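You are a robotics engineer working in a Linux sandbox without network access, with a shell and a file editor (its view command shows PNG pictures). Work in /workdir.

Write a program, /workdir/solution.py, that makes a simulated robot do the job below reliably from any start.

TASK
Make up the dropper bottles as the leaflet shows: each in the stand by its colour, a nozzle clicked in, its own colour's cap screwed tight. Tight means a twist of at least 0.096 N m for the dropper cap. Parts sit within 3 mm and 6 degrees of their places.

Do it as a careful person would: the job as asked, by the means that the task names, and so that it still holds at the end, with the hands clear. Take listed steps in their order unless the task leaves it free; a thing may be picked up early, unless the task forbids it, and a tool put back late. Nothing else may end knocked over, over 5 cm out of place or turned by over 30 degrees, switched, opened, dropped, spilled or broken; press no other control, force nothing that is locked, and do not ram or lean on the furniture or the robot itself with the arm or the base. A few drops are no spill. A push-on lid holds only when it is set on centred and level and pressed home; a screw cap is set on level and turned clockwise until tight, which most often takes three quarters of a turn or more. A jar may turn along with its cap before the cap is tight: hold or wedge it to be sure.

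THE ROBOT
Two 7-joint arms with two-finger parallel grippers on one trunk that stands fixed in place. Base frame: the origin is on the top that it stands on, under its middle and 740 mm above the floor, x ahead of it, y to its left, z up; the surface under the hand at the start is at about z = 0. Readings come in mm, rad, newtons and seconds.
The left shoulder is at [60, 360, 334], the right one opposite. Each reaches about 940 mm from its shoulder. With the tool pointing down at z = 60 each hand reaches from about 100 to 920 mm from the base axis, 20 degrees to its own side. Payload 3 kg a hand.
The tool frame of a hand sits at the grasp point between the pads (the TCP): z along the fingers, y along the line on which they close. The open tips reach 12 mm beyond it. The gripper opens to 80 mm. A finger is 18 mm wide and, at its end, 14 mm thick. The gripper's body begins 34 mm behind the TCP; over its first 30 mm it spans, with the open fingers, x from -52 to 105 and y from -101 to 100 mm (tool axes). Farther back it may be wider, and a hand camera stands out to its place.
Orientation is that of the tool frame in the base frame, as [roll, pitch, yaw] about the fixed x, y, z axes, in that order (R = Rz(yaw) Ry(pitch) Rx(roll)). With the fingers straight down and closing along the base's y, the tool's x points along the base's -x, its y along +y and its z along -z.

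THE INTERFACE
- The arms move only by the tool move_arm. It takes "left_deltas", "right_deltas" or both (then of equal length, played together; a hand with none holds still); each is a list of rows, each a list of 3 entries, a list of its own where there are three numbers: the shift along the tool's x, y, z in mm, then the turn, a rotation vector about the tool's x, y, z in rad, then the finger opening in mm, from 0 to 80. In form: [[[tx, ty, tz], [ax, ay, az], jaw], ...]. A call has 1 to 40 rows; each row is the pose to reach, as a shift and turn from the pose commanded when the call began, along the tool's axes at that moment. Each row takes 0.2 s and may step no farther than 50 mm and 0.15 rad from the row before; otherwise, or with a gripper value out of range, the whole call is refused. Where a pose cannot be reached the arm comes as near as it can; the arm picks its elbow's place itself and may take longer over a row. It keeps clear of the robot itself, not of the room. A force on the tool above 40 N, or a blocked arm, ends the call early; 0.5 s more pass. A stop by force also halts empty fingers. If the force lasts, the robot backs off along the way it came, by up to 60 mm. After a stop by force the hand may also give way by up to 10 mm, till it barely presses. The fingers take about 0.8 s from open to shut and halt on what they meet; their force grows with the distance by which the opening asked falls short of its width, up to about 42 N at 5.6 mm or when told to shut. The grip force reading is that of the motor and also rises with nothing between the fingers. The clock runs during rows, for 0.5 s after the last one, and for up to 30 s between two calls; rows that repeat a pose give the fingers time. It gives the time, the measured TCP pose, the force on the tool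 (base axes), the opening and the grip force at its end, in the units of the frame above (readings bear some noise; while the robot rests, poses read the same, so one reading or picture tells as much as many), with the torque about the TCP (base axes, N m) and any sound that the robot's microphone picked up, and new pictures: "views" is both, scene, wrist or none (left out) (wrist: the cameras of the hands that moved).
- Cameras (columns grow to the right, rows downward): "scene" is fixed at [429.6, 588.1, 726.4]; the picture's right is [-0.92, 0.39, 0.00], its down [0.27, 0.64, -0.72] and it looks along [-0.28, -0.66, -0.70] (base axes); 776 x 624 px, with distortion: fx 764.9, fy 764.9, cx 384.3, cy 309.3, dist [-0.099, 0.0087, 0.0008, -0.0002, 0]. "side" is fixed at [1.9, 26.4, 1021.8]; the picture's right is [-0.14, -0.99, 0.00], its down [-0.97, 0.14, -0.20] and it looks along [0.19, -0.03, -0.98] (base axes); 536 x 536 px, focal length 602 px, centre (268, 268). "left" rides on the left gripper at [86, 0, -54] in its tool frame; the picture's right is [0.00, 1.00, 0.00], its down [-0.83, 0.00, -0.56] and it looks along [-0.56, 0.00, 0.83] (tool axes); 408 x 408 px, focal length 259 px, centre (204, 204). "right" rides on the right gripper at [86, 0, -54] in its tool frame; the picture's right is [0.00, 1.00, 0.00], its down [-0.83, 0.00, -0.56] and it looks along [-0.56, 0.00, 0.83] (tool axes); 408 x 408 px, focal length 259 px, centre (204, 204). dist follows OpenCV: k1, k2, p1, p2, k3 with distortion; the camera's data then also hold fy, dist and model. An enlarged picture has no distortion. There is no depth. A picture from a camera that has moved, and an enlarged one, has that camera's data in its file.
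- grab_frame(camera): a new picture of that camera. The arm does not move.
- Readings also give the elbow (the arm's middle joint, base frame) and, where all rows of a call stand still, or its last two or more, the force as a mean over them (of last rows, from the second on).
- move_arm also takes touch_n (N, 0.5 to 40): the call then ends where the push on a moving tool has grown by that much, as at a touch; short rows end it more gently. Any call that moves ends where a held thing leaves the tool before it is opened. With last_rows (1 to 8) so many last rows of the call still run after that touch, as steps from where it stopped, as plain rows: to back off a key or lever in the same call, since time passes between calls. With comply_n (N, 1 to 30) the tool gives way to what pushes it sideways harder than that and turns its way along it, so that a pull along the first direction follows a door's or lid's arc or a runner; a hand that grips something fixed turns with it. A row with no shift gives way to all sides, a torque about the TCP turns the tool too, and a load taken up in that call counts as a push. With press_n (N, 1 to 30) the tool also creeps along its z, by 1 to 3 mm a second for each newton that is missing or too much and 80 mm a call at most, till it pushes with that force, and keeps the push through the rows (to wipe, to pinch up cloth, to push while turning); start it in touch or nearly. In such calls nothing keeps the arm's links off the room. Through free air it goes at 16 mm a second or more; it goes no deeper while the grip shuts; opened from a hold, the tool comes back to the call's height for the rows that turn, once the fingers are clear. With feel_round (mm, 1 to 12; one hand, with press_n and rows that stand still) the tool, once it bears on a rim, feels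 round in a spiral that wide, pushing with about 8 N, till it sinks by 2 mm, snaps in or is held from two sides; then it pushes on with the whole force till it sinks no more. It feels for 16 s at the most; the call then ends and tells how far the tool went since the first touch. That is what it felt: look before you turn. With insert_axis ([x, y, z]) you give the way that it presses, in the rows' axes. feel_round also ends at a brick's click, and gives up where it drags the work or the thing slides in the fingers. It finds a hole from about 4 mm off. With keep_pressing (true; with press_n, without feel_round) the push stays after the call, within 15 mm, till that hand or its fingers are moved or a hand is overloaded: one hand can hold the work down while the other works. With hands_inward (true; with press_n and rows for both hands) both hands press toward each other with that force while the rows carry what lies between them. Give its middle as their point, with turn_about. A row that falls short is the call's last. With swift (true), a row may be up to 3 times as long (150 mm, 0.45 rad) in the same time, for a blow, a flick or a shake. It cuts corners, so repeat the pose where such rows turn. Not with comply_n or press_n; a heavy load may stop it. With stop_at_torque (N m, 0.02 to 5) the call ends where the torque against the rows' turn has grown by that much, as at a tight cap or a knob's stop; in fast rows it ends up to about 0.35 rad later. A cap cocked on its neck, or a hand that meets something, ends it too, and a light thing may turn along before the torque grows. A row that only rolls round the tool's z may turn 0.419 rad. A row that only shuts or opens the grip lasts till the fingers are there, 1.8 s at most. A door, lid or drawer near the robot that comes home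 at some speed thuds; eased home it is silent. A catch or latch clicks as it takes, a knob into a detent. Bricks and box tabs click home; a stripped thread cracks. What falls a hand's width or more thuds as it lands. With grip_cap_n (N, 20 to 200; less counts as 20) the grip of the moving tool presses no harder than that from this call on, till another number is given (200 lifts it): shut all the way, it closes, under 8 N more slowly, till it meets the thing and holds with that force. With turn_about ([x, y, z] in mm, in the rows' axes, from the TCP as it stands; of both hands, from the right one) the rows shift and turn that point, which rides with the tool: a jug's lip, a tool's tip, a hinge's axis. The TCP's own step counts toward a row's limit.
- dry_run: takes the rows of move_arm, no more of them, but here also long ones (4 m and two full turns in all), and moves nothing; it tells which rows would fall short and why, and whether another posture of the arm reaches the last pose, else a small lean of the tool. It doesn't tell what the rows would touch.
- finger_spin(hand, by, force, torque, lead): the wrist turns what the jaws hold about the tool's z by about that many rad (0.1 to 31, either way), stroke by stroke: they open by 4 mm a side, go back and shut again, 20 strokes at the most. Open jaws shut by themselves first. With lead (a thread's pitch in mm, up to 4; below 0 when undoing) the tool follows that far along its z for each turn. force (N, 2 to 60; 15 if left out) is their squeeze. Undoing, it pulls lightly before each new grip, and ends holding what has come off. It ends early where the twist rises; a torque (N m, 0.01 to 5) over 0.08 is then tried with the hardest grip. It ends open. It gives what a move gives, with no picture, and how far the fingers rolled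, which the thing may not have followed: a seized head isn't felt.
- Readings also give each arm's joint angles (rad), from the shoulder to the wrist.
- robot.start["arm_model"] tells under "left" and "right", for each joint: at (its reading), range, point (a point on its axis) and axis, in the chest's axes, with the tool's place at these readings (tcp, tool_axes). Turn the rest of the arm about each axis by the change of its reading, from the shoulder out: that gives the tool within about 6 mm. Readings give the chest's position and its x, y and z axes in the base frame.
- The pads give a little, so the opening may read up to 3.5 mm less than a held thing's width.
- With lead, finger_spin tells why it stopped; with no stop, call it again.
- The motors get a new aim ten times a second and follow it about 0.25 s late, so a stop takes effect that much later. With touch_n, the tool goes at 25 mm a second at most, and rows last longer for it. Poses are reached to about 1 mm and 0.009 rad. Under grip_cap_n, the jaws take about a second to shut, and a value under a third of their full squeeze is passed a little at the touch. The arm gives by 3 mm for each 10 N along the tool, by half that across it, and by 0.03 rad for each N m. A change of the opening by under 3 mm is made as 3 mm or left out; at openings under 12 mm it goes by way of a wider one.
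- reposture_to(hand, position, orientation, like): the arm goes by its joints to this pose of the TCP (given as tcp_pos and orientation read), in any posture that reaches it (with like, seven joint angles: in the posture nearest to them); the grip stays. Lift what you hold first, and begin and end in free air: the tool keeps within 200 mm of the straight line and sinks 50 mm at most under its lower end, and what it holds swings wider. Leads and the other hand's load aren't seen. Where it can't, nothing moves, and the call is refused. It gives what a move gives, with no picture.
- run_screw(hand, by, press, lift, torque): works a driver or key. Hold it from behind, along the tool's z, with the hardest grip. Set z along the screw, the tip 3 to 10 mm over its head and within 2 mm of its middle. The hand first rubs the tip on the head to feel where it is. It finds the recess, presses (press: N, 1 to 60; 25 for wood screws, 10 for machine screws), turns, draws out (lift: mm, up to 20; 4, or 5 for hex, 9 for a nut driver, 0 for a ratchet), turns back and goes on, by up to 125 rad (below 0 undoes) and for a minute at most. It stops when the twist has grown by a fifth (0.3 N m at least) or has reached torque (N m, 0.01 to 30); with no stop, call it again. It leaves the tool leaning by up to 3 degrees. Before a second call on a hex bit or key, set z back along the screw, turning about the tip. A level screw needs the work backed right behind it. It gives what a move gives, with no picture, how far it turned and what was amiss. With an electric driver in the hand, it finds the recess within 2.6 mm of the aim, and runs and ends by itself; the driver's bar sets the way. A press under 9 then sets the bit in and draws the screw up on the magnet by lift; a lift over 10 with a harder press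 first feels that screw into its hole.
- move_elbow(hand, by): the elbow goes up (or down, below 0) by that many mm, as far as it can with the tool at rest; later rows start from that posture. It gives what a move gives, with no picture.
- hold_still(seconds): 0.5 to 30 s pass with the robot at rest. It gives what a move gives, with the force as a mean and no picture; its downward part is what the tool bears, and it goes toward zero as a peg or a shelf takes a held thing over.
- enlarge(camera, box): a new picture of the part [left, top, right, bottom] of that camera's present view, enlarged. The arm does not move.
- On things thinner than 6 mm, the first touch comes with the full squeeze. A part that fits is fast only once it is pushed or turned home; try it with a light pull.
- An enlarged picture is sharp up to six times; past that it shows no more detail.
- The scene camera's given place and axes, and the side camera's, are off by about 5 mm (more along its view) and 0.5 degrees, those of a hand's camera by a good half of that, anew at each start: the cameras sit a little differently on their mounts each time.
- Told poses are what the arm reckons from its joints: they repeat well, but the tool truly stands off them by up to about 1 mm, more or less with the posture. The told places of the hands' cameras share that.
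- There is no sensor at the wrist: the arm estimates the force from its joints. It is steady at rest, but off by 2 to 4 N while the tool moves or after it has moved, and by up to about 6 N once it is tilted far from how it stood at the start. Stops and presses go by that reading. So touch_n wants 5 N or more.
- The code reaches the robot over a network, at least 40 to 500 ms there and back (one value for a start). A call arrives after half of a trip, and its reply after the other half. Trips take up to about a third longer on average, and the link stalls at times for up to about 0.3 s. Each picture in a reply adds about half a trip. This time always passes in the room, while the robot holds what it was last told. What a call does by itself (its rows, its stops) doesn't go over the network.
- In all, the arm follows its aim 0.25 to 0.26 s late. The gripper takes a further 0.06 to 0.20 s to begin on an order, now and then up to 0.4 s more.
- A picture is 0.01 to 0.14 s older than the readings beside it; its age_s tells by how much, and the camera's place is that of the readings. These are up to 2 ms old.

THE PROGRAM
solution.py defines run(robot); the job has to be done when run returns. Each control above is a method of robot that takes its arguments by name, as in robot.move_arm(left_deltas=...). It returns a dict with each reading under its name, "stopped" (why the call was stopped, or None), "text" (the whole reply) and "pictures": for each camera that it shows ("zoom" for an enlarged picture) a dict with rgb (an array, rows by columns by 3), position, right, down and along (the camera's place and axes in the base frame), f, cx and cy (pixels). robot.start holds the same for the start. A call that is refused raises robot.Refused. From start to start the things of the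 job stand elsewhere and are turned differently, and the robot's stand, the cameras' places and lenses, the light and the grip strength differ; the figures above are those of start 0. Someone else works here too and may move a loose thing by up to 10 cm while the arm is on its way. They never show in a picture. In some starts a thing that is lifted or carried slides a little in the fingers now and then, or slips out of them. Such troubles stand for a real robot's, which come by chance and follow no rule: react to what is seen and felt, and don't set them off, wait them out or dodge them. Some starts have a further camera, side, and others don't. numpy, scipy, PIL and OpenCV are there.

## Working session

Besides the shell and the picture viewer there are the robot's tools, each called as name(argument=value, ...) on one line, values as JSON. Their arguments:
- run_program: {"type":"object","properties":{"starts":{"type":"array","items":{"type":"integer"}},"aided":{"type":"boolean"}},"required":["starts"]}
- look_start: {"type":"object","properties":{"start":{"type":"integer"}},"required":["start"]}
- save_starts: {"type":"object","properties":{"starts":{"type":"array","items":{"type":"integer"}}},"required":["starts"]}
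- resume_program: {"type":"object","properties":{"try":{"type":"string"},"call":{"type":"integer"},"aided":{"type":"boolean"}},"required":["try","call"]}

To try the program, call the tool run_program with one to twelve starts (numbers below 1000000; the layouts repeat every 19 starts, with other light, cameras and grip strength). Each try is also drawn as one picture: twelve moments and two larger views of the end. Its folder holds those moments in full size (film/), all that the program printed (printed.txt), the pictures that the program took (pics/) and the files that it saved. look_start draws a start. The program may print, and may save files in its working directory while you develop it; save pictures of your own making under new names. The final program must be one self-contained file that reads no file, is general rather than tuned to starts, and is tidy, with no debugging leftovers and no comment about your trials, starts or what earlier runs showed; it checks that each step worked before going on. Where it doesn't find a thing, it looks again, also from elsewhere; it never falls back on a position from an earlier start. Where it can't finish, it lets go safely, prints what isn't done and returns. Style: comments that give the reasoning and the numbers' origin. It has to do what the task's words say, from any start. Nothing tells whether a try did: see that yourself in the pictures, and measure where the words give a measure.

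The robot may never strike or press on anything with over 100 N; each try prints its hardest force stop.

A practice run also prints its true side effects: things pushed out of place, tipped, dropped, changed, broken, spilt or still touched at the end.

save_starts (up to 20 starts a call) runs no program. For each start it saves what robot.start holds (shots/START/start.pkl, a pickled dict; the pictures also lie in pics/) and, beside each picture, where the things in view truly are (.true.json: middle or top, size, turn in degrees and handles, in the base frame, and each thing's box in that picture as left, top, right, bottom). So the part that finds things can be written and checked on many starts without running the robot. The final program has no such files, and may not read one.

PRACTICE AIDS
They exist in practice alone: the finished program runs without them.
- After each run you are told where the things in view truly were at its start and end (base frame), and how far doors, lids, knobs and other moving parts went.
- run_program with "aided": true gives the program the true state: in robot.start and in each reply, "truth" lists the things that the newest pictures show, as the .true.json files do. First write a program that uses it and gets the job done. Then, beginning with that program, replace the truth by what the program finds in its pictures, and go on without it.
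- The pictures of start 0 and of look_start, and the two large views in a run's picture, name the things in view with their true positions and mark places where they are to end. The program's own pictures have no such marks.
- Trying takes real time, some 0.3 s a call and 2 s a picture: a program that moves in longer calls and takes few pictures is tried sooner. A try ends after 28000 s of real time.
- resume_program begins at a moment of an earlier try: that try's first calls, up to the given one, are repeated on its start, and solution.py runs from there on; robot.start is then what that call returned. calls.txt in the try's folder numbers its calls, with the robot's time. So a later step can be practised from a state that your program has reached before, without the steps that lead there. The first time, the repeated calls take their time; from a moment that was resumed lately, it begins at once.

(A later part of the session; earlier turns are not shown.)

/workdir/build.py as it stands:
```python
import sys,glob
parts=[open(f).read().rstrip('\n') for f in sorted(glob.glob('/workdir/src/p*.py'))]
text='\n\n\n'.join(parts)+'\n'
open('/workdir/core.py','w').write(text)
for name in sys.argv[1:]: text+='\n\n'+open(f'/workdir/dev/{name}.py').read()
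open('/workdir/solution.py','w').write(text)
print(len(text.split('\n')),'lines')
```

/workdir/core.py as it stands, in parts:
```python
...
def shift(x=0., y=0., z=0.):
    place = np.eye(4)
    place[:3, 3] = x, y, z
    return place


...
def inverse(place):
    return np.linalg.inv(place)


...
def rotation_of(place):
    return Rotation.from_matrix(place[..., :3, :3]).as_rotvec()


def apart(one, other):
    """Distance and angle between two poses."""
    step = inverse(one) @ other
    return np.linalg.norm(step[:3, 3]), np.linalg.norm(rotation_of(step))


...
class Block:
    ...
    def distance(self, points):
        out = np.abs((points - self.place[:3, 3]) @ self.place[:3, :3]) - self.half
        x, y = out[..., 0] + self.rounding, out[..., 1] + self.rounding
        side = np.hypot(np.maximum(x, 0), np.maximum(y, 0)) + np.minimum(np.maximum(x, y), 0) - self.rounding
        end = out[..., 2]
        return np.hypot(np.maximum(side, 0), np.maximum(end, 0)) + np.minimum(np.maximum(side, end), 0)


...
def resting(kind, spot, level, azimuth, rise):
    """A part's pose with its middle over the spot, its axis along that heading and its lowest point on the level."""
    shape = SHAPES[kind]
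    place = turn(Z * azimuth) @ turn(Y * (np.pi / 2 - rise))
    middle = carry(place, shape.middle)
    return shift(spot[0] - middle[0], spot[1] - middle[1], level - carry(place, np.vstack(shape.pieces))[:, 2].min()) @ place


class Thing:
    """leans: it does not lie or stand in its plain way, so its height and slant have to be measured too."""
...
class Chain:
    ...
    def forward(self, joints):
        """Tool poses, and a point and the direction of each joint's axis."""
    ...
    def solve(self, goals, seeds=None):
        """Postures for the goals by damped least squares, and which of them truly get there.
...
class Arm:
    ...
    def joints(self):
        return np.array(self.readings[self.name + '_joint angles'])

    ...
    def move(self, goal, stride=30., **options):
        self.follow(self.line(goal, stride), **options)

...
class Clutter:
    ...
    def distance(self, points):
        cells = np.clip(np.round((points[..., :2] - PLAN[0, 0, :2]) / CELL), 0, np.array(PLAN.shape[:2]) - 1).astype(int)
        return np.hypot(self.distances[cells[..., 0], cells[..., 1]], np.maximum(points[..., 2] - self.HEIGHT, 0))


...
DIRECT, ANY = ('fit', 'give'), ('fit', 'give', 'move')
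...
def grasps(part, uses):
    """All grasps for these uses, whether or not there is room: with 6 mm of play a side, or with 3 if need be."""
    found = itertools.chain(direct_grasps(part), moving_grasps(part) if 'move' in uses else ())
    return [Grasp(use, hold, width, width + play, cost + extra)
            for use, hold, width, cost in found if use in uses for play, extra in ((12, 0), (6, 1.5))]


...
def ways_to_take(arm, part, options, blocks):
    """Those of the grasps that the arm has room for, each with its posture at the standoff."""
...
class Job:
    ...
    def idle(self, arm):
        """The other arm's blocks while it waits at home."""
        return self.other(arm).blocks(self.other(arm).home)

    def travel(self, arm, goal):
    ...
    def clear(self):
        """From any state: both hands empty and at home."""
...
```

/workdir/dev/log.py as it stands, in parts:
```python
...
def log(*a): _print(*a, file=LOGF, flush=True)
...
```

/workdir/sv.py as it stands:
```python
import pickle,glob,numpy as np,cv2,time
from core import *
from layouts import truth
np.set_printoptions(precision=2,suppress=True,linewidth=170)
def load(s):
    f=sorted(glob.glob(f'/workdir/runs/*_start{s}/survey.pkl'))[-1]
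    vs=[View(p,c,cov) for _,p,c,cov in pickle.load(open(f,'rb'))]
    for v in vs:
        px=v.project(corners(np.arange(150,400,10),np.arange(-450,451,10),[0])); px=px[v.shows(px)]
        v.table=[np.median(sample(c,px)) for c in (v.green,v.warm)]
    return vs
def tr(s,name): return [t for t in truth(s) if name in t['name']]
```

```bash
cd /workdir && grep -n -B6 -A8 "X left reposture" runs/032_start2/log.txt | cut -c1-260 | head -90; cat dev/log.py; cat dev/rig2.py dev/e1.py show.sh
```

```text
340-      682.3 r move_arm 1 {'grip_cap_n': 200} p=[390.1, -219.8, 105.7] F=[-0.8, 1.3, -0.3] Mz=-0.07 w=20.1  
341-      685.3 l move_arm 5  p=[389.6, -157.4, 162.1] F=[2.3, 1.8, -0.1] Mz=-0.24 w=11.1  
342-      687.0 r move_arm 5  p=[389.7, -261.9, 148.6] F=[-1.7, 2.5, 0.8] Mz=-0.2 w=20.1  
343-      691.2 r reposture_to   p=[339.6, -399.8, 500.3] F=[-0.6, -0.4, -0.2] Mz=-0.2 w=20.1  
344-PUT_IN t=691 real=546 left blue
345-      693.0 l reposture_to   p=[390.4, -157.9, 250.0] F=[2.9, 1.7, -2.0] Mz=-0.27 w=11.1  
346:   X left reposture_to the left arm refuses: it found no way there; nothing moved
347-      695.2 l reposture_to   p=[375.0, -68.0, 134.3] F=[0.9, 0.2, -0.7] Mz=-0.03 w=11.1  
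348-      697.3 l reposture_to   p=[346.4, -18.8, 250.7] F=[2.4, 1.1, -1.5] Mz=0.09 w=11.1 DQ=0.05 
349-      698.6 l reposture_to   p=[346.5, -19.2, 132.0] F=[0.0, 2.1, 0.4] Mz=0.19 w=11.1 DQ=0.07 
350-   measure_held nozzle #53 match=1.00 fits=1 d=[-0.12  0.01  0.42] w=[0.   0.02 0.  ] at=[346.55 -18.9  116.69]
351-   look_at_seat neck #54 match=0.87 fits=1 d=[0.5  0.34 0.  ] w=[0. 0. 0.] at=[346.86 -18.31   3.9 ]
352-      702.3 l move_arm 2 {'touch_n': 10.0} p=[347.2, -17.9, 109.7] F=[2.0, 1.0, 0.1] Mz=0.17 w=11.1  
353-PRESS t=704 real=558 left
354-      704.5 l move_arm 1  p=[347.2, -17.6, 107.5] F=[0.8, 0.5, 0.1] Mz=0.12 w=11.1  
--
366-   -> True
367-      730.0 l move_arm 1 {'grip_cap_n': 200} p=[347.2, -18.4, 96.6] F=[1.8, 0.1, -0.1] Mz=0.09 w=21.0  
368-      732.6 l move_arm 3  p=[346.5, -17.9, 129.4] F=[2.5, 0.2, -1.4] Mz=0.04 w=21.0  
369-   look_at_seat nozzle #55 match=0.71 fits=2 d=[ 0.36 -0.54 -0.5 ] w=[0. 0. 0.] at=[347.21 -18.84  81.3 ]
370-TAKE t=734 real=595 yellow cap at [ 276.23 -299.05   12.67] axis [ 0.77 -0.63  0.  ] leans=False left give open=38 cost=0.3
371-      737.8 l reposture_to   p=[348.3, -193.0, 277.1] F=[1.3, 2.1, -0.4] Mz=0.09 w=21.0  
372:   X left reposture_to the left arm refuses: it found no way there; nothing moved
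373-      739.8 l reposture_to   p=[314.9, -252.3, 197.9] F=[3.0, 0.2, 0.9] Mz=-0.03 w=21.0  
374:   X left reposture_to the left arm refuses: it found no way there; nothing moved
375-      741.3 l reposture_to   p=[293.6, -275.3, 154.0] F=[2.7, 0.7, 1.6] Mz=-0.02 w=21.0  
376:   X left reposture_to the left arm refuses: it found no way there; nothing moved
377-      742.7 l reposture_to   p=[281.3, -284.4, 131.0] F=[0.8, 0.6, -0.6] Mz=0.08 w=21.0  
378:   X left reposture_to the left arm refuses: it found no way there; nothing moved
379-!!! the left arm refuses: it found no way there; nothing moved; planning anew
380-CLEAR t=743 real=599 ()
381-      746.1 l reposture_to   p=[339.7, 400.0, 500.2] F=[2.7, 0.9, 0.1] Mz=0.12 w=21.0  
382-TAKE t=746 real=602 red cap at [ 387.17 -292.24   12.67] axis [-0.77 -0.64  0.  ] leans=False left give open=38 cost=0.3
383-      750.4 l reposture_to   p=[394.3, -285.7, 106.6] F=[3.7, 1.0, -0.3] Mz=0.05 w=21.0  
384-      751.7 l move_arm 1 {'grip_cap_n': 200} p=[394.7, -285.3, 106.8] F=[2.9, 0.3, -0.5] Mz=0.04 w=38.1  
385-      753.9 l move_arm 1 {'touch_n': 10.0} p=[394.7, -286.5, 106.9] F=[3.5, 0.2, 0.5] Mz=0.02 w=38.1  
386-   measure_resting cap #56 match=0.93 fits=1 d=[-0.92  0.67  0.3 ] w=[-0.  0.  0.] at=[ 386.26 -291.57   12.97]
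--
603-      1196.5 r move_arm 1 {'grip_cap_n': 200} p=[348.5, -16.0, 102.8] F=[-1.4, 2.3, -0.3] Mz=-0.01 w=35.7  
604-   look_at_cap cap #85 match=0.97 fits=3 d=[-2.14 -2.44  0.57] w=[-0. -0. -0.] at=[346.5  -18.38  89.97]
605-      1199.9 r move_arm 5  p=[346.4, -19.6, 163.9] F=[-1.0, 0.1, 0.3] Mz=-0.27 w=35.7  
606-   look_at_seat cap #86 match=0.88 fits=2 d=[ 0.28  0.44 -0.05] w=[0. 0. 0.] at=[346.78 -17.94  90.45]
607-TAKE t=1201 real=1039 yellow cap at [ 276.23 -299.05   12.67] axis [ 0.77 -0.63  0.  ] leans=False left give open=38 cost=3.3
608-      1206.9 r reposture_to   p=[339.8, -399.8, 500.0] F=[-1.6, 0.9, 0.4] Mz=-0.18 w=35.7  
609:   X left reposture_to the left arm refuses: it found no way there; nothing moved
610-      1209.2 l reposture_to   p=[510.2, 72.3, 363.0] F=[-0.1, 2.3, 0.9] Mz=-0.13 w=35.1 DQ=0.09 
611:   X left reposture_to the left arm refuses: it found no way there; nothing moved
612-      1211.0 l reposture_to   p=[439.2, -142.2, 243.2] F=[1.1, 2.7, -0.7] Mz=0.01 w=35.1  
613:   X left reposture_to the left arm refuses: it found no way there; nothing moved
614-      1212.4 l reposture_to   p=[364.5, -228.6, 176.5] F=[1.0, 2.0, -1.3] Mz=0.07 w=35.1  
615:   X left reposture_to the left arm refuses: it found no way there; nothing moved
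616-      1213.9 l reposture_to   p=[313.0, -267.1, 138.1] F=[0.4, 3.1, -1.0] Mz=0.04 w=35.1  
617:   X left reposture_to the left arm refuses: it found no way there; nothing moved
618-!!! the left arm refuses: it found no way there; nothing moved; planning anew
619-CLEAR t=1214 real=1045 ()
620-      1217.2 l reposture_to   p=[339.1, 400.6, 500.8] F=[0.4, 0.2, 0.2] Mz=0.1 w=35.1  
621-TAKE t=1217 real=1047 yellow cap at [ 276.23 -299.05   12.67] axis [ 0.77 -0.63  0.  ] leans=False left give open=38 cost=6.3
622:   X left reposture_to the left arm refuses: it found no way there; nothing moved
623-      1220.6 l reposture_to   p=[509.8, 73.6, 363.4] F=[-0.6, 2.0, 1.3] Mz=0.17 w=35.1 DQ=0.07 
624:   X left reposture_to the left arm refuses: it found no way there; nothing moved
625-      1222.3 l reposture_to   p=[438.6, -141.6, 243.9] F=[0.3, 1.1, -1.1] Mz=0.2 w=35.1  
626:   X left reposture_to the left arm refuses: it found no way there; nothing moved
627-      1223.8 l reposture_to   p=[364.3, -227.4, 177.2] F=[0.7, 2.1, 1.2] Mz=0.15 w=35.1  
628:   X left reposture_to the left arm refuses: it found no way there; nothing moved
629-      1225.8 l reposture_to   p=[313.5, -266.9, 139.5] F=[0.0, 1.1, -0.5] Mz=0.12 w=35.1  
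630:   X left reposture_to the left arm refuses: it found no way there; nothing moved
631-!!! the left arm refuses: it found no way there; nothing moved; planning anew
632-CLEAR t=1226 real=1050 ()
633-      1229.8 l reposture_to   p=[340.1, 400.0, 499.7] F=[0.6, 1.1, 0.9] Mz=0.03 w=35.1  
634-TAKE t=1230 real=1052 yellow cap at [ 276.23 -299.05   12.67] axis [ 0.77 -0.63  0.  ] leans=False left give open=38 cost=9.3
635:   X left reposture_to the left arm refuses: it found no way there; nothing moved
636-      1232.5 l reposture_to   p=[510.1, 71.9, 363.6] F=[1.1, 1.7, 0.1] Mz=0.16 w=35.1 DQ=0.08 
637:   X left reposture_to the left arm refuses: it found no way there; nothing moved
638-      1234.4 l reposture_to   p=[437.9, -143.0, 243.2] F=[0.2, 2.9, 0.9] Mz=0.3 w=35.1  
639:   X left reposture_to the left arm refuses: it found no way there; nothing moved
640-      1236.0 l reposture_to   p=[363.4, -228.2, 176.7] F=[0.2, 2.2, -0.9] Mz=0.08 w=35.1  
641:   X left reposture_to the left arm refuses: it found no way there; nothing moved
642-      1237.3 l reposture_to   p=[313.5, -267.1, 138.9] F=[1.1, 2.1, -0.2] Mz=0.28 w=35.1  
643:   X left reposture_to the left arm refuses: it found no way there; nothing moved
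644-!!! the left arm refuses: it found no way there; nothing moved; planning anew
645-CLEAR t=1237 real=1056 ()
646-      1240.6 l reposture_to   p=[339.7, 400.5, 500.4] F=[2.5, 1.0, 0.6] Mz=0.05 w=35.1  
647-TAKE t=1241 real=1057 yellow cap at [ 276.23 -299.05   12.67] axis [ 0.77 -0.63  0.  ] leans=False left give open=38 cost=12.3
648:   X left reposture_to the left arm refuses: it found no way there; nothing moved
649-      1243.4 l reposture_to   p=[509.7, 71.9, 363.4] F=[-0.4, 0.9, -0.7] Mz=-0.11 w=35.1 DQ=0.07 
650:   X left reposture_to the left arm refuses: it found no way there; nothing moved
651-      1245.3 l reposture_to   p=[438.7, -143.3, 243.0] F=[0.5, 2.3, -0.4] Mz=0.08 w=35.1  
652:   X left reposture_to the left arm refuses: it found no way there; nothing moved
653-      1246.9 l reposture_to   p=[363.3, -227.9, 176.7] F=[2.7, 1.5, -0.9] Mz=0.2 w=35.1  
654:   X left reposture_to the left arm refuses: it found no way there; nothing moved
import pickle, re, time as _time, sys as _sys, traceback
np.set_printoptions(precision=2, suppress=True, linewidth=170)
LOGF = open('log.txt', 'w'); _T0 = _time.time(); _print = print
def log(*a): _print(*a, file=LOGF, flush=True)
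def print(*a): log('!!!', *a); _print(*a)
def extra(reply):
    return [l for l in reply['text'].split('\n') if l and not l.startswith(('t:', 'left_', 'right_', 'chest', 'left joints', 'right joints', 'head pan'))]
_call = Arm.call
def call(self, control, **a):
    try: r = _call(self, control, **a)
    except Trouble as e: log('   X', self.name, control, e); raise
    h = self.name
    if control != 'hold_still' or extra(r):
        opt = {k: v for k, v in a.items() if not k.endswith('deltas') and k not in ('hand', 'position', 'orientation', 'like')}
        n = len(a.get(h + '_deltas', []))
        dq = np.abs(self.joints - a['like']).max() if 'like' in a else 0
        log(f"      {r['t']:.1f} {h[0]} {control} {n or ''} {opt or ''} p={r[h+'_tcp_pos']} F={r[h+'_contact_force']} Mz={r[h+'_moment'][2]} w={r[h+'_grip_width']}", f'DQ={dq:.2f}' if dq > .05 else '', extra(r) or "")
    return r
Arm.call = call
NDRAW = [0]; FITS = []; INSIDE = [0]
def draw(tag, views, shape=None, place=None, blocks=()):
    ims = []
    for v in views:
        im = v.rgb[..., ::-1].copy()
        if shape is not None:
            for p in outline(v, shape, place, blocks)[1]: cv2.circle(im, (int(round(p[0])), int(round(p[1]))), 1, (0, 255, 0), -1)
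        ims.append(im)
    NDRAW[0] += 1; cv2.imwrite(f'fit{NDRAW[0]:03d}_{tag}.jpg', np.hstack(ims)); return NDRAW[0]
_fit = fit
def fit(views, shape, place, spread=FLAT, reach=3., blocks=(), axes=np.eye(3)):
    r = _fit(views, shape, place, spread, reach, blocks, axes)
    if INSIDE[0] == 1: FITS.append((views, shape, place, spread, reach, blocks, axes, r))
    return r
def quiet(f):
    def g(*a, **k):
        old, INSIDE[0] = INSIDE[0], 2
        try: return f(*a, **k)
        finally: INSIDE[0] = old
    return g
identify = quiet(identify)
def slim(v): return (cv2.imencode('.png', v.rgb)[1], v.focal, v.centre, v.camera, v.covers, v.table)
def watch(name):
    f = getattr(Job, name)
    def g(self, *a, **k):
        old, INSIDE[0] = INSIDE[0], 1; FITS.clear()
        try: return f(self, *a, **k)
        finally:
            INSIDE[0] = old
            if FITS:
                views, shape, start, spread, reach, blocks, axes, (place, match) = max(FITS, key=lambda x: x[-1][1])
                kind = {id(s): n for n, s in [*SHAPES.items(), ('neck', NECK)]}[id(shape)]
                n = draw(f'{name[8:12]}_{kind}', views[-1:], shape, place, blocks); start = FITS[0][2]
                d = (carry(place, shape.middle) - carry(start, shape.middle)) @ axes; w = rotation_of(place @ inverse(start)) @ axes
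                log(f'   {name} {kind} #{n} match={match:.2f} fits={len(FITS)} d={d} w={w} at={place[:3, 3]}')
                pickle.dump((name, kind, [slim(v) for v in views], start, spread, reach, [(b.place, b.half, b.rounding) for b in blocks if isinstance(b, Block)], axes, place, match), open(f'fit{n:03d}.pkl', 'wb'))
                FITS.clear()
    setattr(Job, name, g)
for _n in ('measure_fixtures', 'measure_resting', 'measure_held', 'measure_seat', 'look_at_seat', 'look_at_cap'): watch(_n)
def trace(name, show):
    f = getattr(Job, name)
    def g(self, *a, **k):
        log(f"{name.upper()} t={self.arms[0].readings['t']:.0f} real={_time.time() - _T0:.0f}", show(self, *a)); r = f(self, *a, **k)
        if name in ('press', 'lower'): log('   ->', r)
        return r
    setattr(Job, name, g)
trace('take', lambda s, p, w: f'{p} at {p.middle} axis {p.axis} leans={p.leans} {w.arm.name} {w.grasp.use} open={w.grasp.opening:.0f} cost={w.cost:.1f}')
for _n in ('hand_over', 'put_in', 'screw'): trace(_n, lambda s, a, c, *r: f'{a.name} {c}')
for _n in ('put_down', 'press', 'lower', 'peel'): trace(_n, lambda s, a, *r: a.name)
for _n in ('survey', 'clear', 'resume'): trace(_n, lambda s, *r: r)
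_close = Job.close
def close(self, arm, part, width):
    try: _close(self, arm, part, width)
    finally:
        ph = ''
        if str(part) == 'cap' and 'truth' in arm.readings:
            T = arm.robot.grab_frame(camera=arm.name)['truth']; c = [t for t in T if 'cap' in t['name'] and np.linalg.norm(t['centre'] - arm.tool[:3, 3]) < 25]
            if c: ph = f"phase={(np.degrees(np.arctan2(arm.tool[1, 0], arm.tool[0, 0])) - c[0]['yaw'] + 15) % 30 - 15:.1f} off={carry(inverse(arm.tool), c[0]['centre']).round(1)}"
        log(f'   close {arm.name} {part} w={arm.gripped}', ph)
Job.close = close
_twist = Job.twist
def twist(self, arm, span, free):
    q = arm.joints[6]; r = _twist(self, arm, span, free); log(f'   twist span={span:.1f} free={free:.1f} turned={abs(arm.joints[6] - q):.2f} w={arm.opening} -> {r}'); return r
Job.twist = twist
_read = Table.read; NREAD = [0]
def read(self, views):
    NREAD[0] += 1; pickle.dump(([slim(v) for v in views], self.stage, self.dots), open(f'survey{NREAD[0]}.pkl', 'wb'))
    quiet(_read)(self, views)
    log('   table', self.dots, self.stand.place[:2, 3], [f'{p} {p.middle.round()} {"L" * p.leans}' for p in self.parts], 'missing', self.missing())
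Table.read = read
_run = run
def run(robot):
    pickle.dump(dict(robot.start, pictures=None), open('readings.pkl', 'wb'))
    try: _run(robot)
    except Exception: log(traceback.format_exc()); raise
    log('END', _time.time() - _T0)
class Rig:
    def __init__(s, robot, hand='left', at=(301, -13), jaw=36):
        R = pickle.load(open('/workdir/runs/020_start1/readings.pkl', 'rb')); R.update(robot.start)
        s.A = A = Arm(robot, hand, R); A.jaw = jaw; A.rest(); s.robot = robot; s.at = np.array(at, float); s.st0 = None
    def state(s):
        A = s.A; T = s.robot.grab_frame(camera=A.name)['truth']
        near = lambda name: min((t for t in T if name in t['name']), key=lambda t: np.linalg.norm(t['centre'][:2] - s.at))
        c, b, st = near('cap'), near('paint bottle'), near('stand')
        off = carry(inverse(A.tool), c['centre']); s.c = np.array(c['centre']); s.yaw = c['yaw']; s.off = off
        s.stuck = c['tilt'] > 1
        if not s.stuck and np.linalg.norm(s.c[:2] - s.at) > 1.3: s.at = s.c[:2]
        return f"{'STUCK' if s.stuck else 'free'} off={off[:2].round(1)} cap={c['yaw']:.0f} tilt={c['tilt']} b={b['yaw']:.0f} z={b['centre'][2]} st={st['centre'][:2]} {st['yaw']}"
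    def phase(s):
        A = s.A; return (np.degrees(np.arctan2(A.tool[1, 0], A.tool[0, 0])) - s.yaw + 15) % 30 - 15
    def peel(s, slide, roll):
        A = s.A; side = np.sign(s.off[1]); gap = (A.opening - 26)/2; F = []
        a = shift(0, -side*gap); b = shift(z=8) @ a; c = shift(side*slide) @ turn(Z*roll) @ b; d = c @ shift(0, side*(gap + 1))
        last = shift()
        for goal, n in ((a, 2), (b, 3), (c, 8), (d, 3), (shift(z=8), 4), (shift(), 2)):
            r = A.step([inverse(last) @ between(last, goal, (k + 1)/n) for k in range(n)]); last = goal
            F.append(f'{np.hypot(*A.force[:2]):.0f}/{A.force[2]:.0f}/{r[A.name + "_moment"][2]:.1f}')
            if r['stopped']: F.append('STOP'); break
        t = s.state(); log('RECOVER', slide, roll, ' '.join(F), t)
        return not s.stuck
    def provoke(s, rng, force):
        A = s.A
        for k in range(25):
            s.state(); want = np.radians(s.yaw + 300 + rng.choice([-1, 1])*rng.uniform(5, 12)); now = np.arctan2(A.tool[1, 0], A.tool[0, 0])
            want = now + (want - now + np.pi/12) % (np.pi/6) - np.pi/12
            A.move(aimed((*s.at, s.c[2] + 13.5), -Z, heading(want)), 20); p = s.phase()
            A.grip(0, force); w = A.opening; A.grip(36); t = s.state()
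            log('TRIAL', f'{p:.0f}', w, t if s.stuck else '')
            if s.stuck: return True
def run(robot):
    s = Rig(robot, at=(300.6, -12.4), jaw=40); A = s.A; s.state(); rng = np.random.default_rng(2)
    for x in (0, .7, -.7, 1.4, -1.4, 2.1, -2.1, 2.8, -2.8):
        for ph in (0, 3, -3):
            want = np.radians(s.yaw + 300 + ph); now = np.arctan2(A.tool[1, 0], A.tool[0, 0])
            want = now + (want - now + np.pi/12) % (np.pi/6) - np.pi/12
            A.settle(aimed((*s.at, s.c[2] + 13.5), -Z, heading(want)) @ shift(x)); p = s.phase()
            A.grip(0, 34); w = A.opening; A.grip(36); t = s.state()
            log('TRIAL', x, f'{p:.0f}', w, t if s.stuck else '')
            if s.stuck and not any(s.peel(sl, 0) for sl in (12, -12, 17, -17, 21, -21)): return
    for k in range(8):
        if not s.provoke(rng, 20): return
        if not any(s.peel(sl, 0) for sl in (12, -12, 17, -17, 21, -21)): return
grep -h "TRIAL\|RECOVER\|Error" runs/$1*/log.txt | cut -c1-${2:-170} | sed 's/TRIAL //' | awk '{if (NF<=4) printf "%s | ", $0; else print "\n" $0}' | grep .
```

```bash
cd /workdir && for s in 1 2 9; do grep -n -B1 -A0 "X .* reposture" runs/032_start$s/log.txt | grep -v "X left\|X right\|^--" | cut -c1-190 | head -12; echo; done; grep -h "^TAKE" runs/032_start*/log.txt | grep cap | cut -c1-150 | sort -u -k4,10; cat t_mock.py; cat src/p1_geom.py
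```

```text
362-      616.6 l reposture_to   p=[401.6, -165.5, 283.5] F=[-1.8, -0.6, 1.0] Mz=0.08 w=20.9  
364-      618.1 l reposture_to   p=[349.0, -258.5, 206.9] F=[-0.3, 1.2, 0.6] Mz=0.03 w=20.9  
366-      619.2 l reposture_to   p=[308.3, -300.5, 156.8] F=[0.0, 1.8, 0.7] Mz=0.13 w=20.9  
368-      620.2 l reposture_to   p=[284.6, -317.7, 129.3] F=[-2.0, 0.4, 1.1] Mz=0.02 w=20.9 DQ=0.06 
755-      1283.2 r reposture_to   p=[340.2, -400.1, 500.3] F=[1.0, 1.2, 0.5] Mz=-0.09 w=36.1  
757-      1286.1 l reposture_to   p=[522.7, 57.6, 374.9] F=[-2.2, 1.9, 0.2] Mz=0.05 w=35.2 DQ=0.18 
759-      1288.2 l reposture_to   p=[448.5, -170.4, 251.9] F=[-0.7, -0.3, 0.1] Mz=0.12 w=35.2  
761-      1289.6 l reposture_to   p=[368.7, -261.6, 181.8] F=[-0.8, 1.4, 1.4] Mz=0.19 w=35.2  
763-      1290.7 l reposture_to   p=[318.8, -298.3, 144.4] F=[-1.9, 0.3, -0.4] Mz=0.12 w=35.2  
765-      1291.7 l reposture_to   p=[292.2, -314.8, 125.3] F=[-0.1, 1.3, -1.4] Mz=0.12 w=35.2  
770-TAKE t=1297 real=1154 blue cap at [ 263.17 -319.79   12.76] axis [-0.17  0.98 -0.  ] leans=False left give open=38 cost=7.4
772-      1299.8 l reposture_to   p=[522.6, 57.8, 374.9] F=[-2.1, 0.8, -0.6] Mz=0.09 w=35.2 DQ=0.18 

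317-HAND_OVER t=638 real=507 right blue
345-      693.0 l reposture_to   p=[390.4, -157.9, 250.0] F=[2.9, 1.7, -2.0] Mz=-0.27 w=11.1  
371-      737.8 l reposture_to   p=[348.3, -193.0, 277.1] F=[1.3, 2.1, -0.4] Mz=0.09 w=21.0  
373-      739.8 l reposture_to   p=[314.9, -252.3, 197.9] F=[3.0, 0.2, 0.9] Mz=-0.03 w=21.0  
375-      741.3 l reposture_to   p=[293.6, -275.3, 154.0] F=[2.7, 0.7, 1.6] Mz=-0.02 w=21.0  
377-      742.7 l reposture_to   p=[281.3, -284.4, 131.0] F=[0.8, 0.6, -0.6] Mz=0.08 w=21.0  
608-      1206.9 r reposture_to   p=[339.8, -399.8, 500.0] F=[-1.6, 0.9, 0.4] Mz=-0.18 w=35.7  
610-      1209.2 l reposture_to   p=[510.2, 72.3, 363.0] F=[-0.1, 2.3, 0.9] Mz=-0.13 w=35.1 DQ=0.09 
612-      1211.0 l reposture_to   p=[439.2, -142.2, 243.2] F=[1.1, 2.7, -0.7] Mz=0.01 w=35.1  
614-      1212.4 l reposture_to   p=[364.5, -228.6, 176.5] F=[1.0, 2.0, -1.3] Mz=0.07 w=35.1  
616-      1213.9 l reposture_to   p=[313.0, -267.1, 138.1] F=[0.4, 3.1, -1.0] Mz=0.04 w=35.1  
621-TAKE t=1217 real=1047 yellow cap at [ 276.23 -299.05   12.67] axis [ 0.77 -0.63  0.  ] leans=False left give open=38 cost=6.3

652-      1155.1 r reposture_to   p=[340.5, -400.1, 500.0] F=[1.3, 2.0, 0.2] Mz=0.02 w=36.4  
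654-      1157.9 l reposture_to   p=[511.9, 67.7, 371.0] F=[-1.7, -1.4, 0.7] Mz=-0.03 w=35.3 DQ=0.07 
656-      1159.5 l reposture_to   p=[438.6, -152.8, 252.1] F=[-0.6, 0.5, 0.9] Mz=0.06 w=35.3  
658-      1160.7 l reposture_to   p=[352.3, -248.1, 177.6] F=[0.1, 0.6, 0.4] Mz=0.12 w=35.3  
660-      1162.5 l reposture_to   p=[299.7, -288.4, 139.2] F=[-1.1, 0.0, 1.6] Mz=0.04 w=35.3  
665-TAKE t=1166 real=1032 yellow cap at [ 257.96 -321.39   12.68] axis [ 0.62 -0.78  0.  ] leans=False left give open=38 cost=5.7
667-      1168.7 l reposture_to   p=[512.6, 67.6, 371.1] F=[0.1, 0.8, -0.4] Mz=-0.07 w=35.3 DQ=0.05 
669-      1170.1 l reposture_to   p=[438.7, -153.0, 252.1] F=[-0.7, -0.9, 0.7] Mz=0.03 w=35.3  
671-      1171.3 l reposture_to   p=[351.7, -249.2, 178.0] F=[-0.8, -0.6, 0.5] Mz=0.01 w=35.3  
673-      1172.4 l reposture_to   p=[299.0, -287.7, 139.0] F=[-0.5, -0.1, 1.3] Mz=0.14 w=35.3  
678-TAKE t=1176 real=1037 yellow cap at [ 257.96 -321.39   12.68] axis [ 0.62 -0.78  0.  ] leans=False left give open=38 cost=8.7
680-      1178.5 l reposture_to   p=[512.1, 66.5, 369.9] F=[0.1, -0.4, 2.0] Mz=0.18 w=35.3 DQ=0.06 

TAKE t=956 real=802 blue cap at [ 216.29 -212.12   12.95] axis [-0.39  0.92 -0.  ] leans=False left give open=38 cost=1.3
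TAKE t=82 real=71 blue cap at [ 222.86 -266.51   13.06] axis [-0.17  0.99  0.  ] leans=False left move open=55 cost=3.8
TAKE t=613 real=528 blue cap at [ 263.17 -319.79   12.76] axis [-0.17  0.98 -0.  ] leans=False left give open=38 cost=1.4
TAKE t=1195 real=1068 blue cap at [ 376.38 -305.36   13.15] axis [0.1  0.99 0.  ] leans=False left give open=38 cost=4.4
TAKE t=892 real=753 blue cap at [ 450.34 -333.76   12.88] axis [ 0.37 -0.93 -0.  ] leans=False left give open=38 cost=0.3
TAKE t=746 real=602 red cap at [ 387.17 -292.24   12.67] axis [-0.77 -0.64  0.  ] leans=False left give open=38 cost=0.3
TAKE t=625 real=535 red cap at [ 412.77 -350.8    12.84] axis [-0.54  0.84 -0.  ] leans=False right give open=38 cost=2.3
TAKE t=691 real=567 red cap at [ 442.62 -260.73   12.99] axis [ 0.29 -0.96 -0.  ] leans=False left give open=38 cost=0.3
TAKE t=904 real=794 red cap at [ 487.12 -328.11   12.87] axis [-1.   -0.06 -0.  ] leans=False right give open=38 cost=0.6
TAKE t=1034 real=902 yellow cap at [ 142.84 -183.33   13.14] axis [ 0.63 -0.78 -0.  ] leans=False left give open=38 cost=2.4
TAKE t=671 real=582 yellow cap at [ 204.8  -233.03   12.9 ] axis [-0.67 -0.74 -0.  ] leans=False left give open=38 cost=0.3
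TAKE t=96 real=79 yellow cap at [ 227.78 -269.18   12.8 ] axis [ 0.99 -0.11 -0.  ] leans=False left move open=38 cost=0.8
TAKE t=1150 real=1024 yellow cap at [ 257.96 -321.39   12.68] axis [ 0.62 -0.78  0.  ] leans=False left give open=38 cost=2.7
TAKE t=734 real=595 yellow cap at [ 276.23 -299.05   12.67] axis [ 0.77 -0.63  0.  ] leans=False left give open=38 cost=0.3
from sv import *
import sys,core,traceback
class Fake:
    class Refused(Exception): pass
    def __init__(s,n):
        R=pickle.load(open(sorted(glob.glob(f'/workdir/runs/*_start{n}/readings.pkl'))[-1],'rb')); s.start=dict(R,pictures=None)
def setq(a,q):
    T=a.chain.forward(q[None])[0][0]; R=a.readings; n=a.name
    R[n+'_joint angles']=q.tolist(); R[n+'_tcp_pos']=T[:3,3].tolist(); R[n+'_orientation']=Rotation.from_matrix(T[:3,:3]).as_euler('xyz').tolist()
LOG=[]
def follow(a,poses,**k):
    for p in poses[::3]+[poses[-1]] if isinstance(poses,list) else list(poses[::3])+[poses[-1]]:
        q,ok=a.chain.solve([p],a.joints)
        if not ok[0]: LOG.append('SHORT')
        setq(a,q[0])
Arm.follow=follow; Arm.repose=lambda a,q:(LOG.append(">"),setq(a,q[-1])); Arm.rest=lambda a:None; Arm.settle=lambda a,g,**k:a.move(g)
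def grip(a,o,f=200): a.jaw=o; a.readings[a.name+'_grip_width']=o
Arm.grip=grip; Arm.look=lambda *a:None
Job.close=lambda s,a,p,w:a.grip(w or 15); Job.measure_fixtures=lambda *a:None
def mr(s,p,v,r=8):
    if r>8 and abs(p.axis[2])<.9: p.place=p.laid_flat().place
Job.measure_resting=mr
Job.measure_held=lambda s,h,v:h.held.place; Job.measure_seat=lambda s,a,k,c:s.table.seat(k,c); Job.look_at_seat=lambda s,a,k,c,seat,*r:seat
Job.lower=lambda s,a,g:(a.move(g),0)[1]; Job.press=lambda s,a:True
def screw(s,a,c,seat): LOG.append(f'roll{sum(free_roll(a,s.table.blocks(c)+s.idle(a))):.1f}')
Job.screw=screw
_take=Job.take
def take(s,p,w): LOG.append(f'\n   {p}{p.middle[:2].round()} {w.arm.name[0]}:{w.grasp.use}/{w.grasp.width:.0f}/{w.cost:.1f}'); _take(s,p,w)
Job.take=take
_pd=Job.put_down
def pd(s,a): _pd(s,a); LOG.append(f'PUT{s.table.parts[-1].middle[:2].round()}')
Job.put_down=pd
_m=core.meeting
def m(g,t,n,b):
    r=_m(g,t,n,b); LOG.append(f'meet{g.chain.forward(r[0][None])[0][0][:3,3].round()}'); return r
core.meeting=m
def sim(n,T):
    J=Job(Fake(n)); J.table=T; LOG.clear(); t0=time.time()
    for a in J.arms: setq(a,a.home)
    J.survey=lambda:None
    try: J.work(); J.clear(); res='ok'
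    except Trouble as e: res=f'TROUBLE {e}'
    return res,time.time()-t0
if __name__=='__main__':
    for n in map(int,sys.argv[2:]):
        res,t=sim(n,pickle.load(open(f'v/world{n}.pkl','rb')))
        text=' '.join(LOG).replace('> ','>')
        print('==',n,res,round(t),text if sys.argv[1]=='v' else ''.join('\n'+l for l in text.split('\n') if 'PUT' in l or 'SHORT' in l or (res!='ok' and text.endswith(l))))
# ---------------------------------------------------------------- geometry

X, Y, Z = np.eye(3)


def unit(vector):
    return vector / np.linalg.norm(vector)


def shift(x=0., y=0., z=0.):
    place = np.eye(4)
    place[:3, 3] = x, y, z
    return place


def turn(vector):
    place = np.eye(4)
    place[:3, :3] = Rotation.from_rotvec(vector).as_matrix()
    return place


def aimed(position, z, x=None):
    """The pose at position with its z along z and its x as near to x as can be."""
    z = unit(np.asarray(z, float))
    x = np.asarray(x if x is not None else X if abs(z[0]) < 0.8 else Y, float)
    x = unit(x - z * (x @ z))
    place = shift(*position)
    place[:3, :3] = np.c_[x, np.cross(z, x), z]
    return place


def heading(angle, rise=0.):
    return np.array([np.cos(angle) * np.cos(rise), np.sin(angle) * np.cos(rise), np.sin(rise)])


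def inverse(place):
    return np.linalg.inv(place)


def carry(place, points):
    return np.asarray(points, float) @ place[:3, :3].T + place[:3, 3]


def rotation_of(place):
    return Rotation.from_matrix(place[..., :3, :3]).as_rotvec()


def apart(one, other):
    """Distance and angle between two poses."""
    step = inverse(one) @ other
    return np.linalg.norm(step[:3, 3]), np.linalg.norm(rotation_of(step))


def angle_between(one, other):
    return np.arccos(np.clip(unit(one) @ unit(other), -1, 1))


def between(one, other, share):
    """The pose at that share of the straight way from one pose to the other."""
    step = inverse(one) @ other
    return one @ shift(*step[:3, 3] * share) @ turn(rotation_of(step) * share)


def ring(radius, z, half=None):
    """A circle round the z axis or, with half, an oblong with corners of that radius."""
    angles = (np.arange(48) + 0.5) * np.pi / 24
    flat = np.c_[np.cos(angles), np.sin(angles)]
    corner = 0 if half is None else np.sign(flat) * (np.asarray(half) - radius)
    return np.c_[radius * flat + corner, np.full(48, z)]


def lathe(*profile):
    return np.vstack([ring(*section) for section in profile])


def corners(xs, ys, zs):
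    return np.array(list(itertools.product(xs, ys, zs)), float)


class Block:
    """A box that the hands must miss; round its upright edges fully and it is a cylinder."""

    def __init__(self, place, half, rounding=0.):
        self.place, self.half, self.rounding = place, np.array(half, float), rounding

    def distance(self, points):
        out = np.abs((points - self.place[:3, 3]) @ self.place[:3, :3]) - self.half
        x, y = out[..., 0] + self.rounding, out[..., 1] + self.rounding
        side = np.hypot(np.maximum(x, 0), np.maximum(y, 0)) + np.minimum(np.maximum(x, y), 0) - self.rounding
        end = out[..., 2]
        return np.hypot(np.maximum(side, 0), np.maximum(end, 0)) + np.minimum(np.maximum(side, end), 0)


def post(place, radius, low, high):
    return Block(place @ shift(z=(low + high) / 2), (radius, radius, (high - low) / 2), radius)
```

```bash
cd /workdir && cat > dev/e2.py <<'EOF'
def run(robot):
    J = Job(robot); J.clear(); L, R = J.arms
    for (x, y, az) in ((276, -299, np.arctan2(-.63, .77)), (263, -320, np.arctan2(.98, -.17)), (258, -321, np.arctan2(-.78, .62)), (387, -292, np.arctan2(-.64, -.77)), (216, -212, np.arctan2(.92, -.39))):
        part = Thing('cap', resting('cap', (x, y), 0, az, 0), 'red')
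        ways = sorted(ways_to_take(L, part, grasps(part, DIRECT), J.idle(L)), key=first)
        w = ways[0]; T = L.chain.forward(w.joints[None])[0][0]
        log('CASE', x, y, w.cost, w.joints, T[:3, 3], T[:3, 0], T[:3, 2])
        balls, radii = L.chain.balls(w.joints[None])
        log('  balls', [[round(float((b.distance(balls[0]) - radii).min())) for b in J.idle(L)]], balls[0].round().tolist())
        J.travel(L, L.chain.solve([shift(60, 100, 100) @ T], w.joints)[0][0])
        for goal in (T, part.place @ w.grasp.hold):
            step = inverse(L.tool) @ goal
            r = robot.dry_run(left_deltas=[[step[:3, 3].tolist(), rotation_of(step).tolist(), 40.]])
            log('  DRY', r['text'][:900], [k for k in r if k not in ('text',)][:12])
        try: L.move(T)
        except Trouble as e: log('  ', e)
        log('  at', apart(L.tool, T), L.joints)
        r = robot.grab_frame(camera='scene'); cv2.imwrite(f'scene{x}.jpg', r['pictures']['scene']['rgb'][..., ::-1])
        L.move(shift(60, 100, 100) @ T)
EOF
python build.py log e2
```

```text
2032 lines
```

run_program(starts=[2])

```text
start 2: the program ran to its end; ended at 54 s after 34 calls; force stops 0; side effects: none; picture: runs/033_start2/film.png
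truly, at the start (base frame, mm): bottle stand middle [368.0, 42.0, 13.0], turned -118.0 degrees; paint bottle middle [329.0, 236.0, 39.0], turned -64.0 degrees; paint bottle middle [436.0, 192.0, 39.0], turned 87.0 degrees; paint bottle middle [234.0, 31.0, 39.0], turned 86.0 degrees; dropper nozzle middle [148.0, -57.0, 6.0], turned -152.0 degrees; dropper cap middle [386.0, -292.0, 13.0], turned 40.0 degrees; dropper nozzle middle [343.0, -211.0, 6.0], turned -112.0 degrees; dropper cap middle [274.0, -299.0, 13.0], turned 141.0 degrees; dropper nozzle middle [431.0, -164.0, 6.0], turned -180.0 degrees; dropper cap middle [215.0, -213.0, 13.0], turned -67.0 degrees; dropper leaflet middle [599.0, 19.0, 133.0], turned -86.0 degrees; box lid middle [595.0, 460.0, 147.0], turned -90.0 degrees; paint pot middle [630.0, -470.0, 44.0], turned -93.0 degrees; storage box middle [595.0, 460.0, 76.0], turned -90.0 degrees; paint pot middle [580.0, -560.0, 44.0], turned -66.0 degrees; nozzle holder middle [330.0, -175.0, 8.0], turned -90.0 degrees
truly, at the end (base frame, mm): bottle stand middle [368.0, 42.0, 13.0], turned -118.0 degrees; paint bottle middle [329.0, 236.0, 39.0], turned -64.0 degrees; paint bottle middle [436.0, 192.0, 39.0], turned 87.0 degrees; paint bottle middle [234.0, 31.0, 39.0], turned 86.0 degrees; dropper nozzle middle [148.0, -57.0, 6.0], turned -152.0 degrees; dropper cap middle [386.0, -292.0, 13.0], turned 40.0 degrees; dropper nozzle middle [343.0, -211.0, 6.0], turned -112.0 degrees; dropper cap middle [274.0, -299.0, 13.0], turned 141.0 degrees; dropper nozzle middle [431.0, -164.0, 6.0], turned -180.0 degrees; dropper cap middle [215.0, -213.0, 13.0], turned -67.0 degrees; nozzle holder middle [330.0, -175.0, 8.0], turned -90.0 degrees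; dropper leaflet middle [599.0, 19.0, 133.0], turned -86.0 degrees
```

```bash
cd /workdir && grep -v "^      " runs/033_start2/log.txt | cut -c1-700
```

```text
CLEAR t=0 real=0 ()
CASE 276 -299 0.2750911892824711 [ 1.26  0.69 -0.    1.65  0.    0.79  0.58] [ 268.26 -292.67  106.97] [-0.77  0.63  0.  ] [-0. -0. -1.]
  balls [[71, 25, 69, 249, 165, 179, 118, 132, 156, 175, 183, 228]] [[268.0, -293.0, 242.0], [268.0, -293.0, 282.0], [268.0, -293.0, 332.0], [242.0, -209.0, 314.0], [216.0, -130.0, 367.0], [191.0, -51.0, 419.0], [166.0, 28.0, 472.0], [141.0, 107.0, 524.0]]
  DRY every row is in reach ['stopped', 'every row is in reach', 'pictures']
  DRY every row is in reach ['stopped', 'every row is in reach', 'pictures']
  at (np.float64(0.7869972942173282), np.float64(0.006890839836248764)) [ 1.22  0.69  0.05  1.65 -0.06  0.8   0.61]
CASE 263 -320 1.3961221187898387 [ 1.28  0.8  -0.    1.47  0.    0.88 -3.26] [ 264.71 -329.85  106.97] [ 0.17 -0.99  0.  ] [-0. -0. -1.]
  balls [[48, 20, 45, 241, 144, 159, 112, 129, 157, 170, 173, 224]] [[265.0, -330.0, 242.0], [265.0, -330.0, 282.0], [265.0, -330.0, 332.0], [240.0, -245.0, 314.0], [215.0, -162.0, 360.0], [190.0, -79.0, 405.0], [165.0, 5.0, 451.0], [140.0, 88.0, 496.0]]
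  DRY every row is in reach ['stopped', 'every row is in reach', 'pictures']
  DRY every row is in reach ['stopped', 'every row is in reach', 'pictures']
  at (np.float64(1.2821355136332755), np.float64(0.0027317466843739435)) [ 1.02  0.83  0.33  1.46 -0.31  0.9  -3.09]
CASE 258 -321 2.6264379401486506 [ 1.29  0.74 -0.    1.58  0.    0.83  0.39] [ 251.78 -313.17  106.97] [-0.62  0.78  0.  ] [-0. -0. -1.]
  balls [[48, 8, 46, 242, 157, 172, 119, 135, 161, 179, 180, 230]] [[252.0, -313.0, 242.0], [252.0, -313.0, 282.0], [252.0, -313.0, 332.0], [228.0, -229.0, 314.0], [204.0, -147.0, 364.0], [181.0, -66.0, 413.0], [158.0, 16.0, 463.0], [135.0, 97.0, 513.0]]
  DRY every row is in reach ['stopped', 'every row is in reach', 'pictures']
  DRY every row is in reach ['stopped', 'every row is in reach', 'pictures']
  at (np.float64(0.58555486416369), np.float64(0.003642006199220627)) [ 0.92  0.8   0.45  1.56 -0.42  0.88  0.63]
CASE 387 -292 0.2928066301801499 [ 1.09  0.82  0.    1.42 -0.    0.9  -1.35] [ 394.69 -285.61  106.97] [0.77 0.64 0.  ] [ 0.  0. -1.]
  balls [[166, 129, 162, 282, 164, 175, 112, 123, 132, 142, 199, 205]] [[395.0, -286.0, 242.0], [395.0, -286.0, 282.0], [395.0, -286.0, 332.0], [354.0, -207.0, 314.0], [314.0, -129.0, 358.0], [273.0, -51.0, 401.0], [233.0, 27.0, 445.0], [192.0, 105.0, 489.0]]
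  DRY every row is in reach ['stopped', 'every row is in reach', 'pictures']
  DRY every row is in reach ['stopped', 'every row is in reach', 'pictures']
  at (np.float64(1.0827571326657697), np.float64(0.005467859860999558)) [ 1.03  0.82  0.07  1.42 -0.06  0.9  -1.32]
CASE 216 -212 1.352909961389188 [ 1.29  0.49  0.01  2.02 -0.01  0.63 -3.  ] [ 219.9  -221.21  106.97] [ 0.39 -0.92  0.  ] [ 0. -0. -1.]
  balls [[70, 25, 68, 259, 231, 243, 169, 178, 185, 227, 227, 268]] [[220.0, -221.0, 242.0], [220.0, -221.0, 282.0], [220.0, -221.0, 332.0], [197.0, -136.0, 314.0], [178.0, -65.0, 379.0], [158.0, 6.0, 444.0], [139.0, 76.0, 509.0], [120.0, 147.0, 575.0]]
  DRY every row is in reach ['stopped', 'every row is in reach', 'pictures']
  DRY every row is in reach ['stopped', 'every row is in reach', 'pictures']
  at (np.float64(1.0421441116237304), np.float64(0.0025613687427078393)) [ 1.22  0.49  0.08  2.02 -0.07  0.64 -2.96]
```

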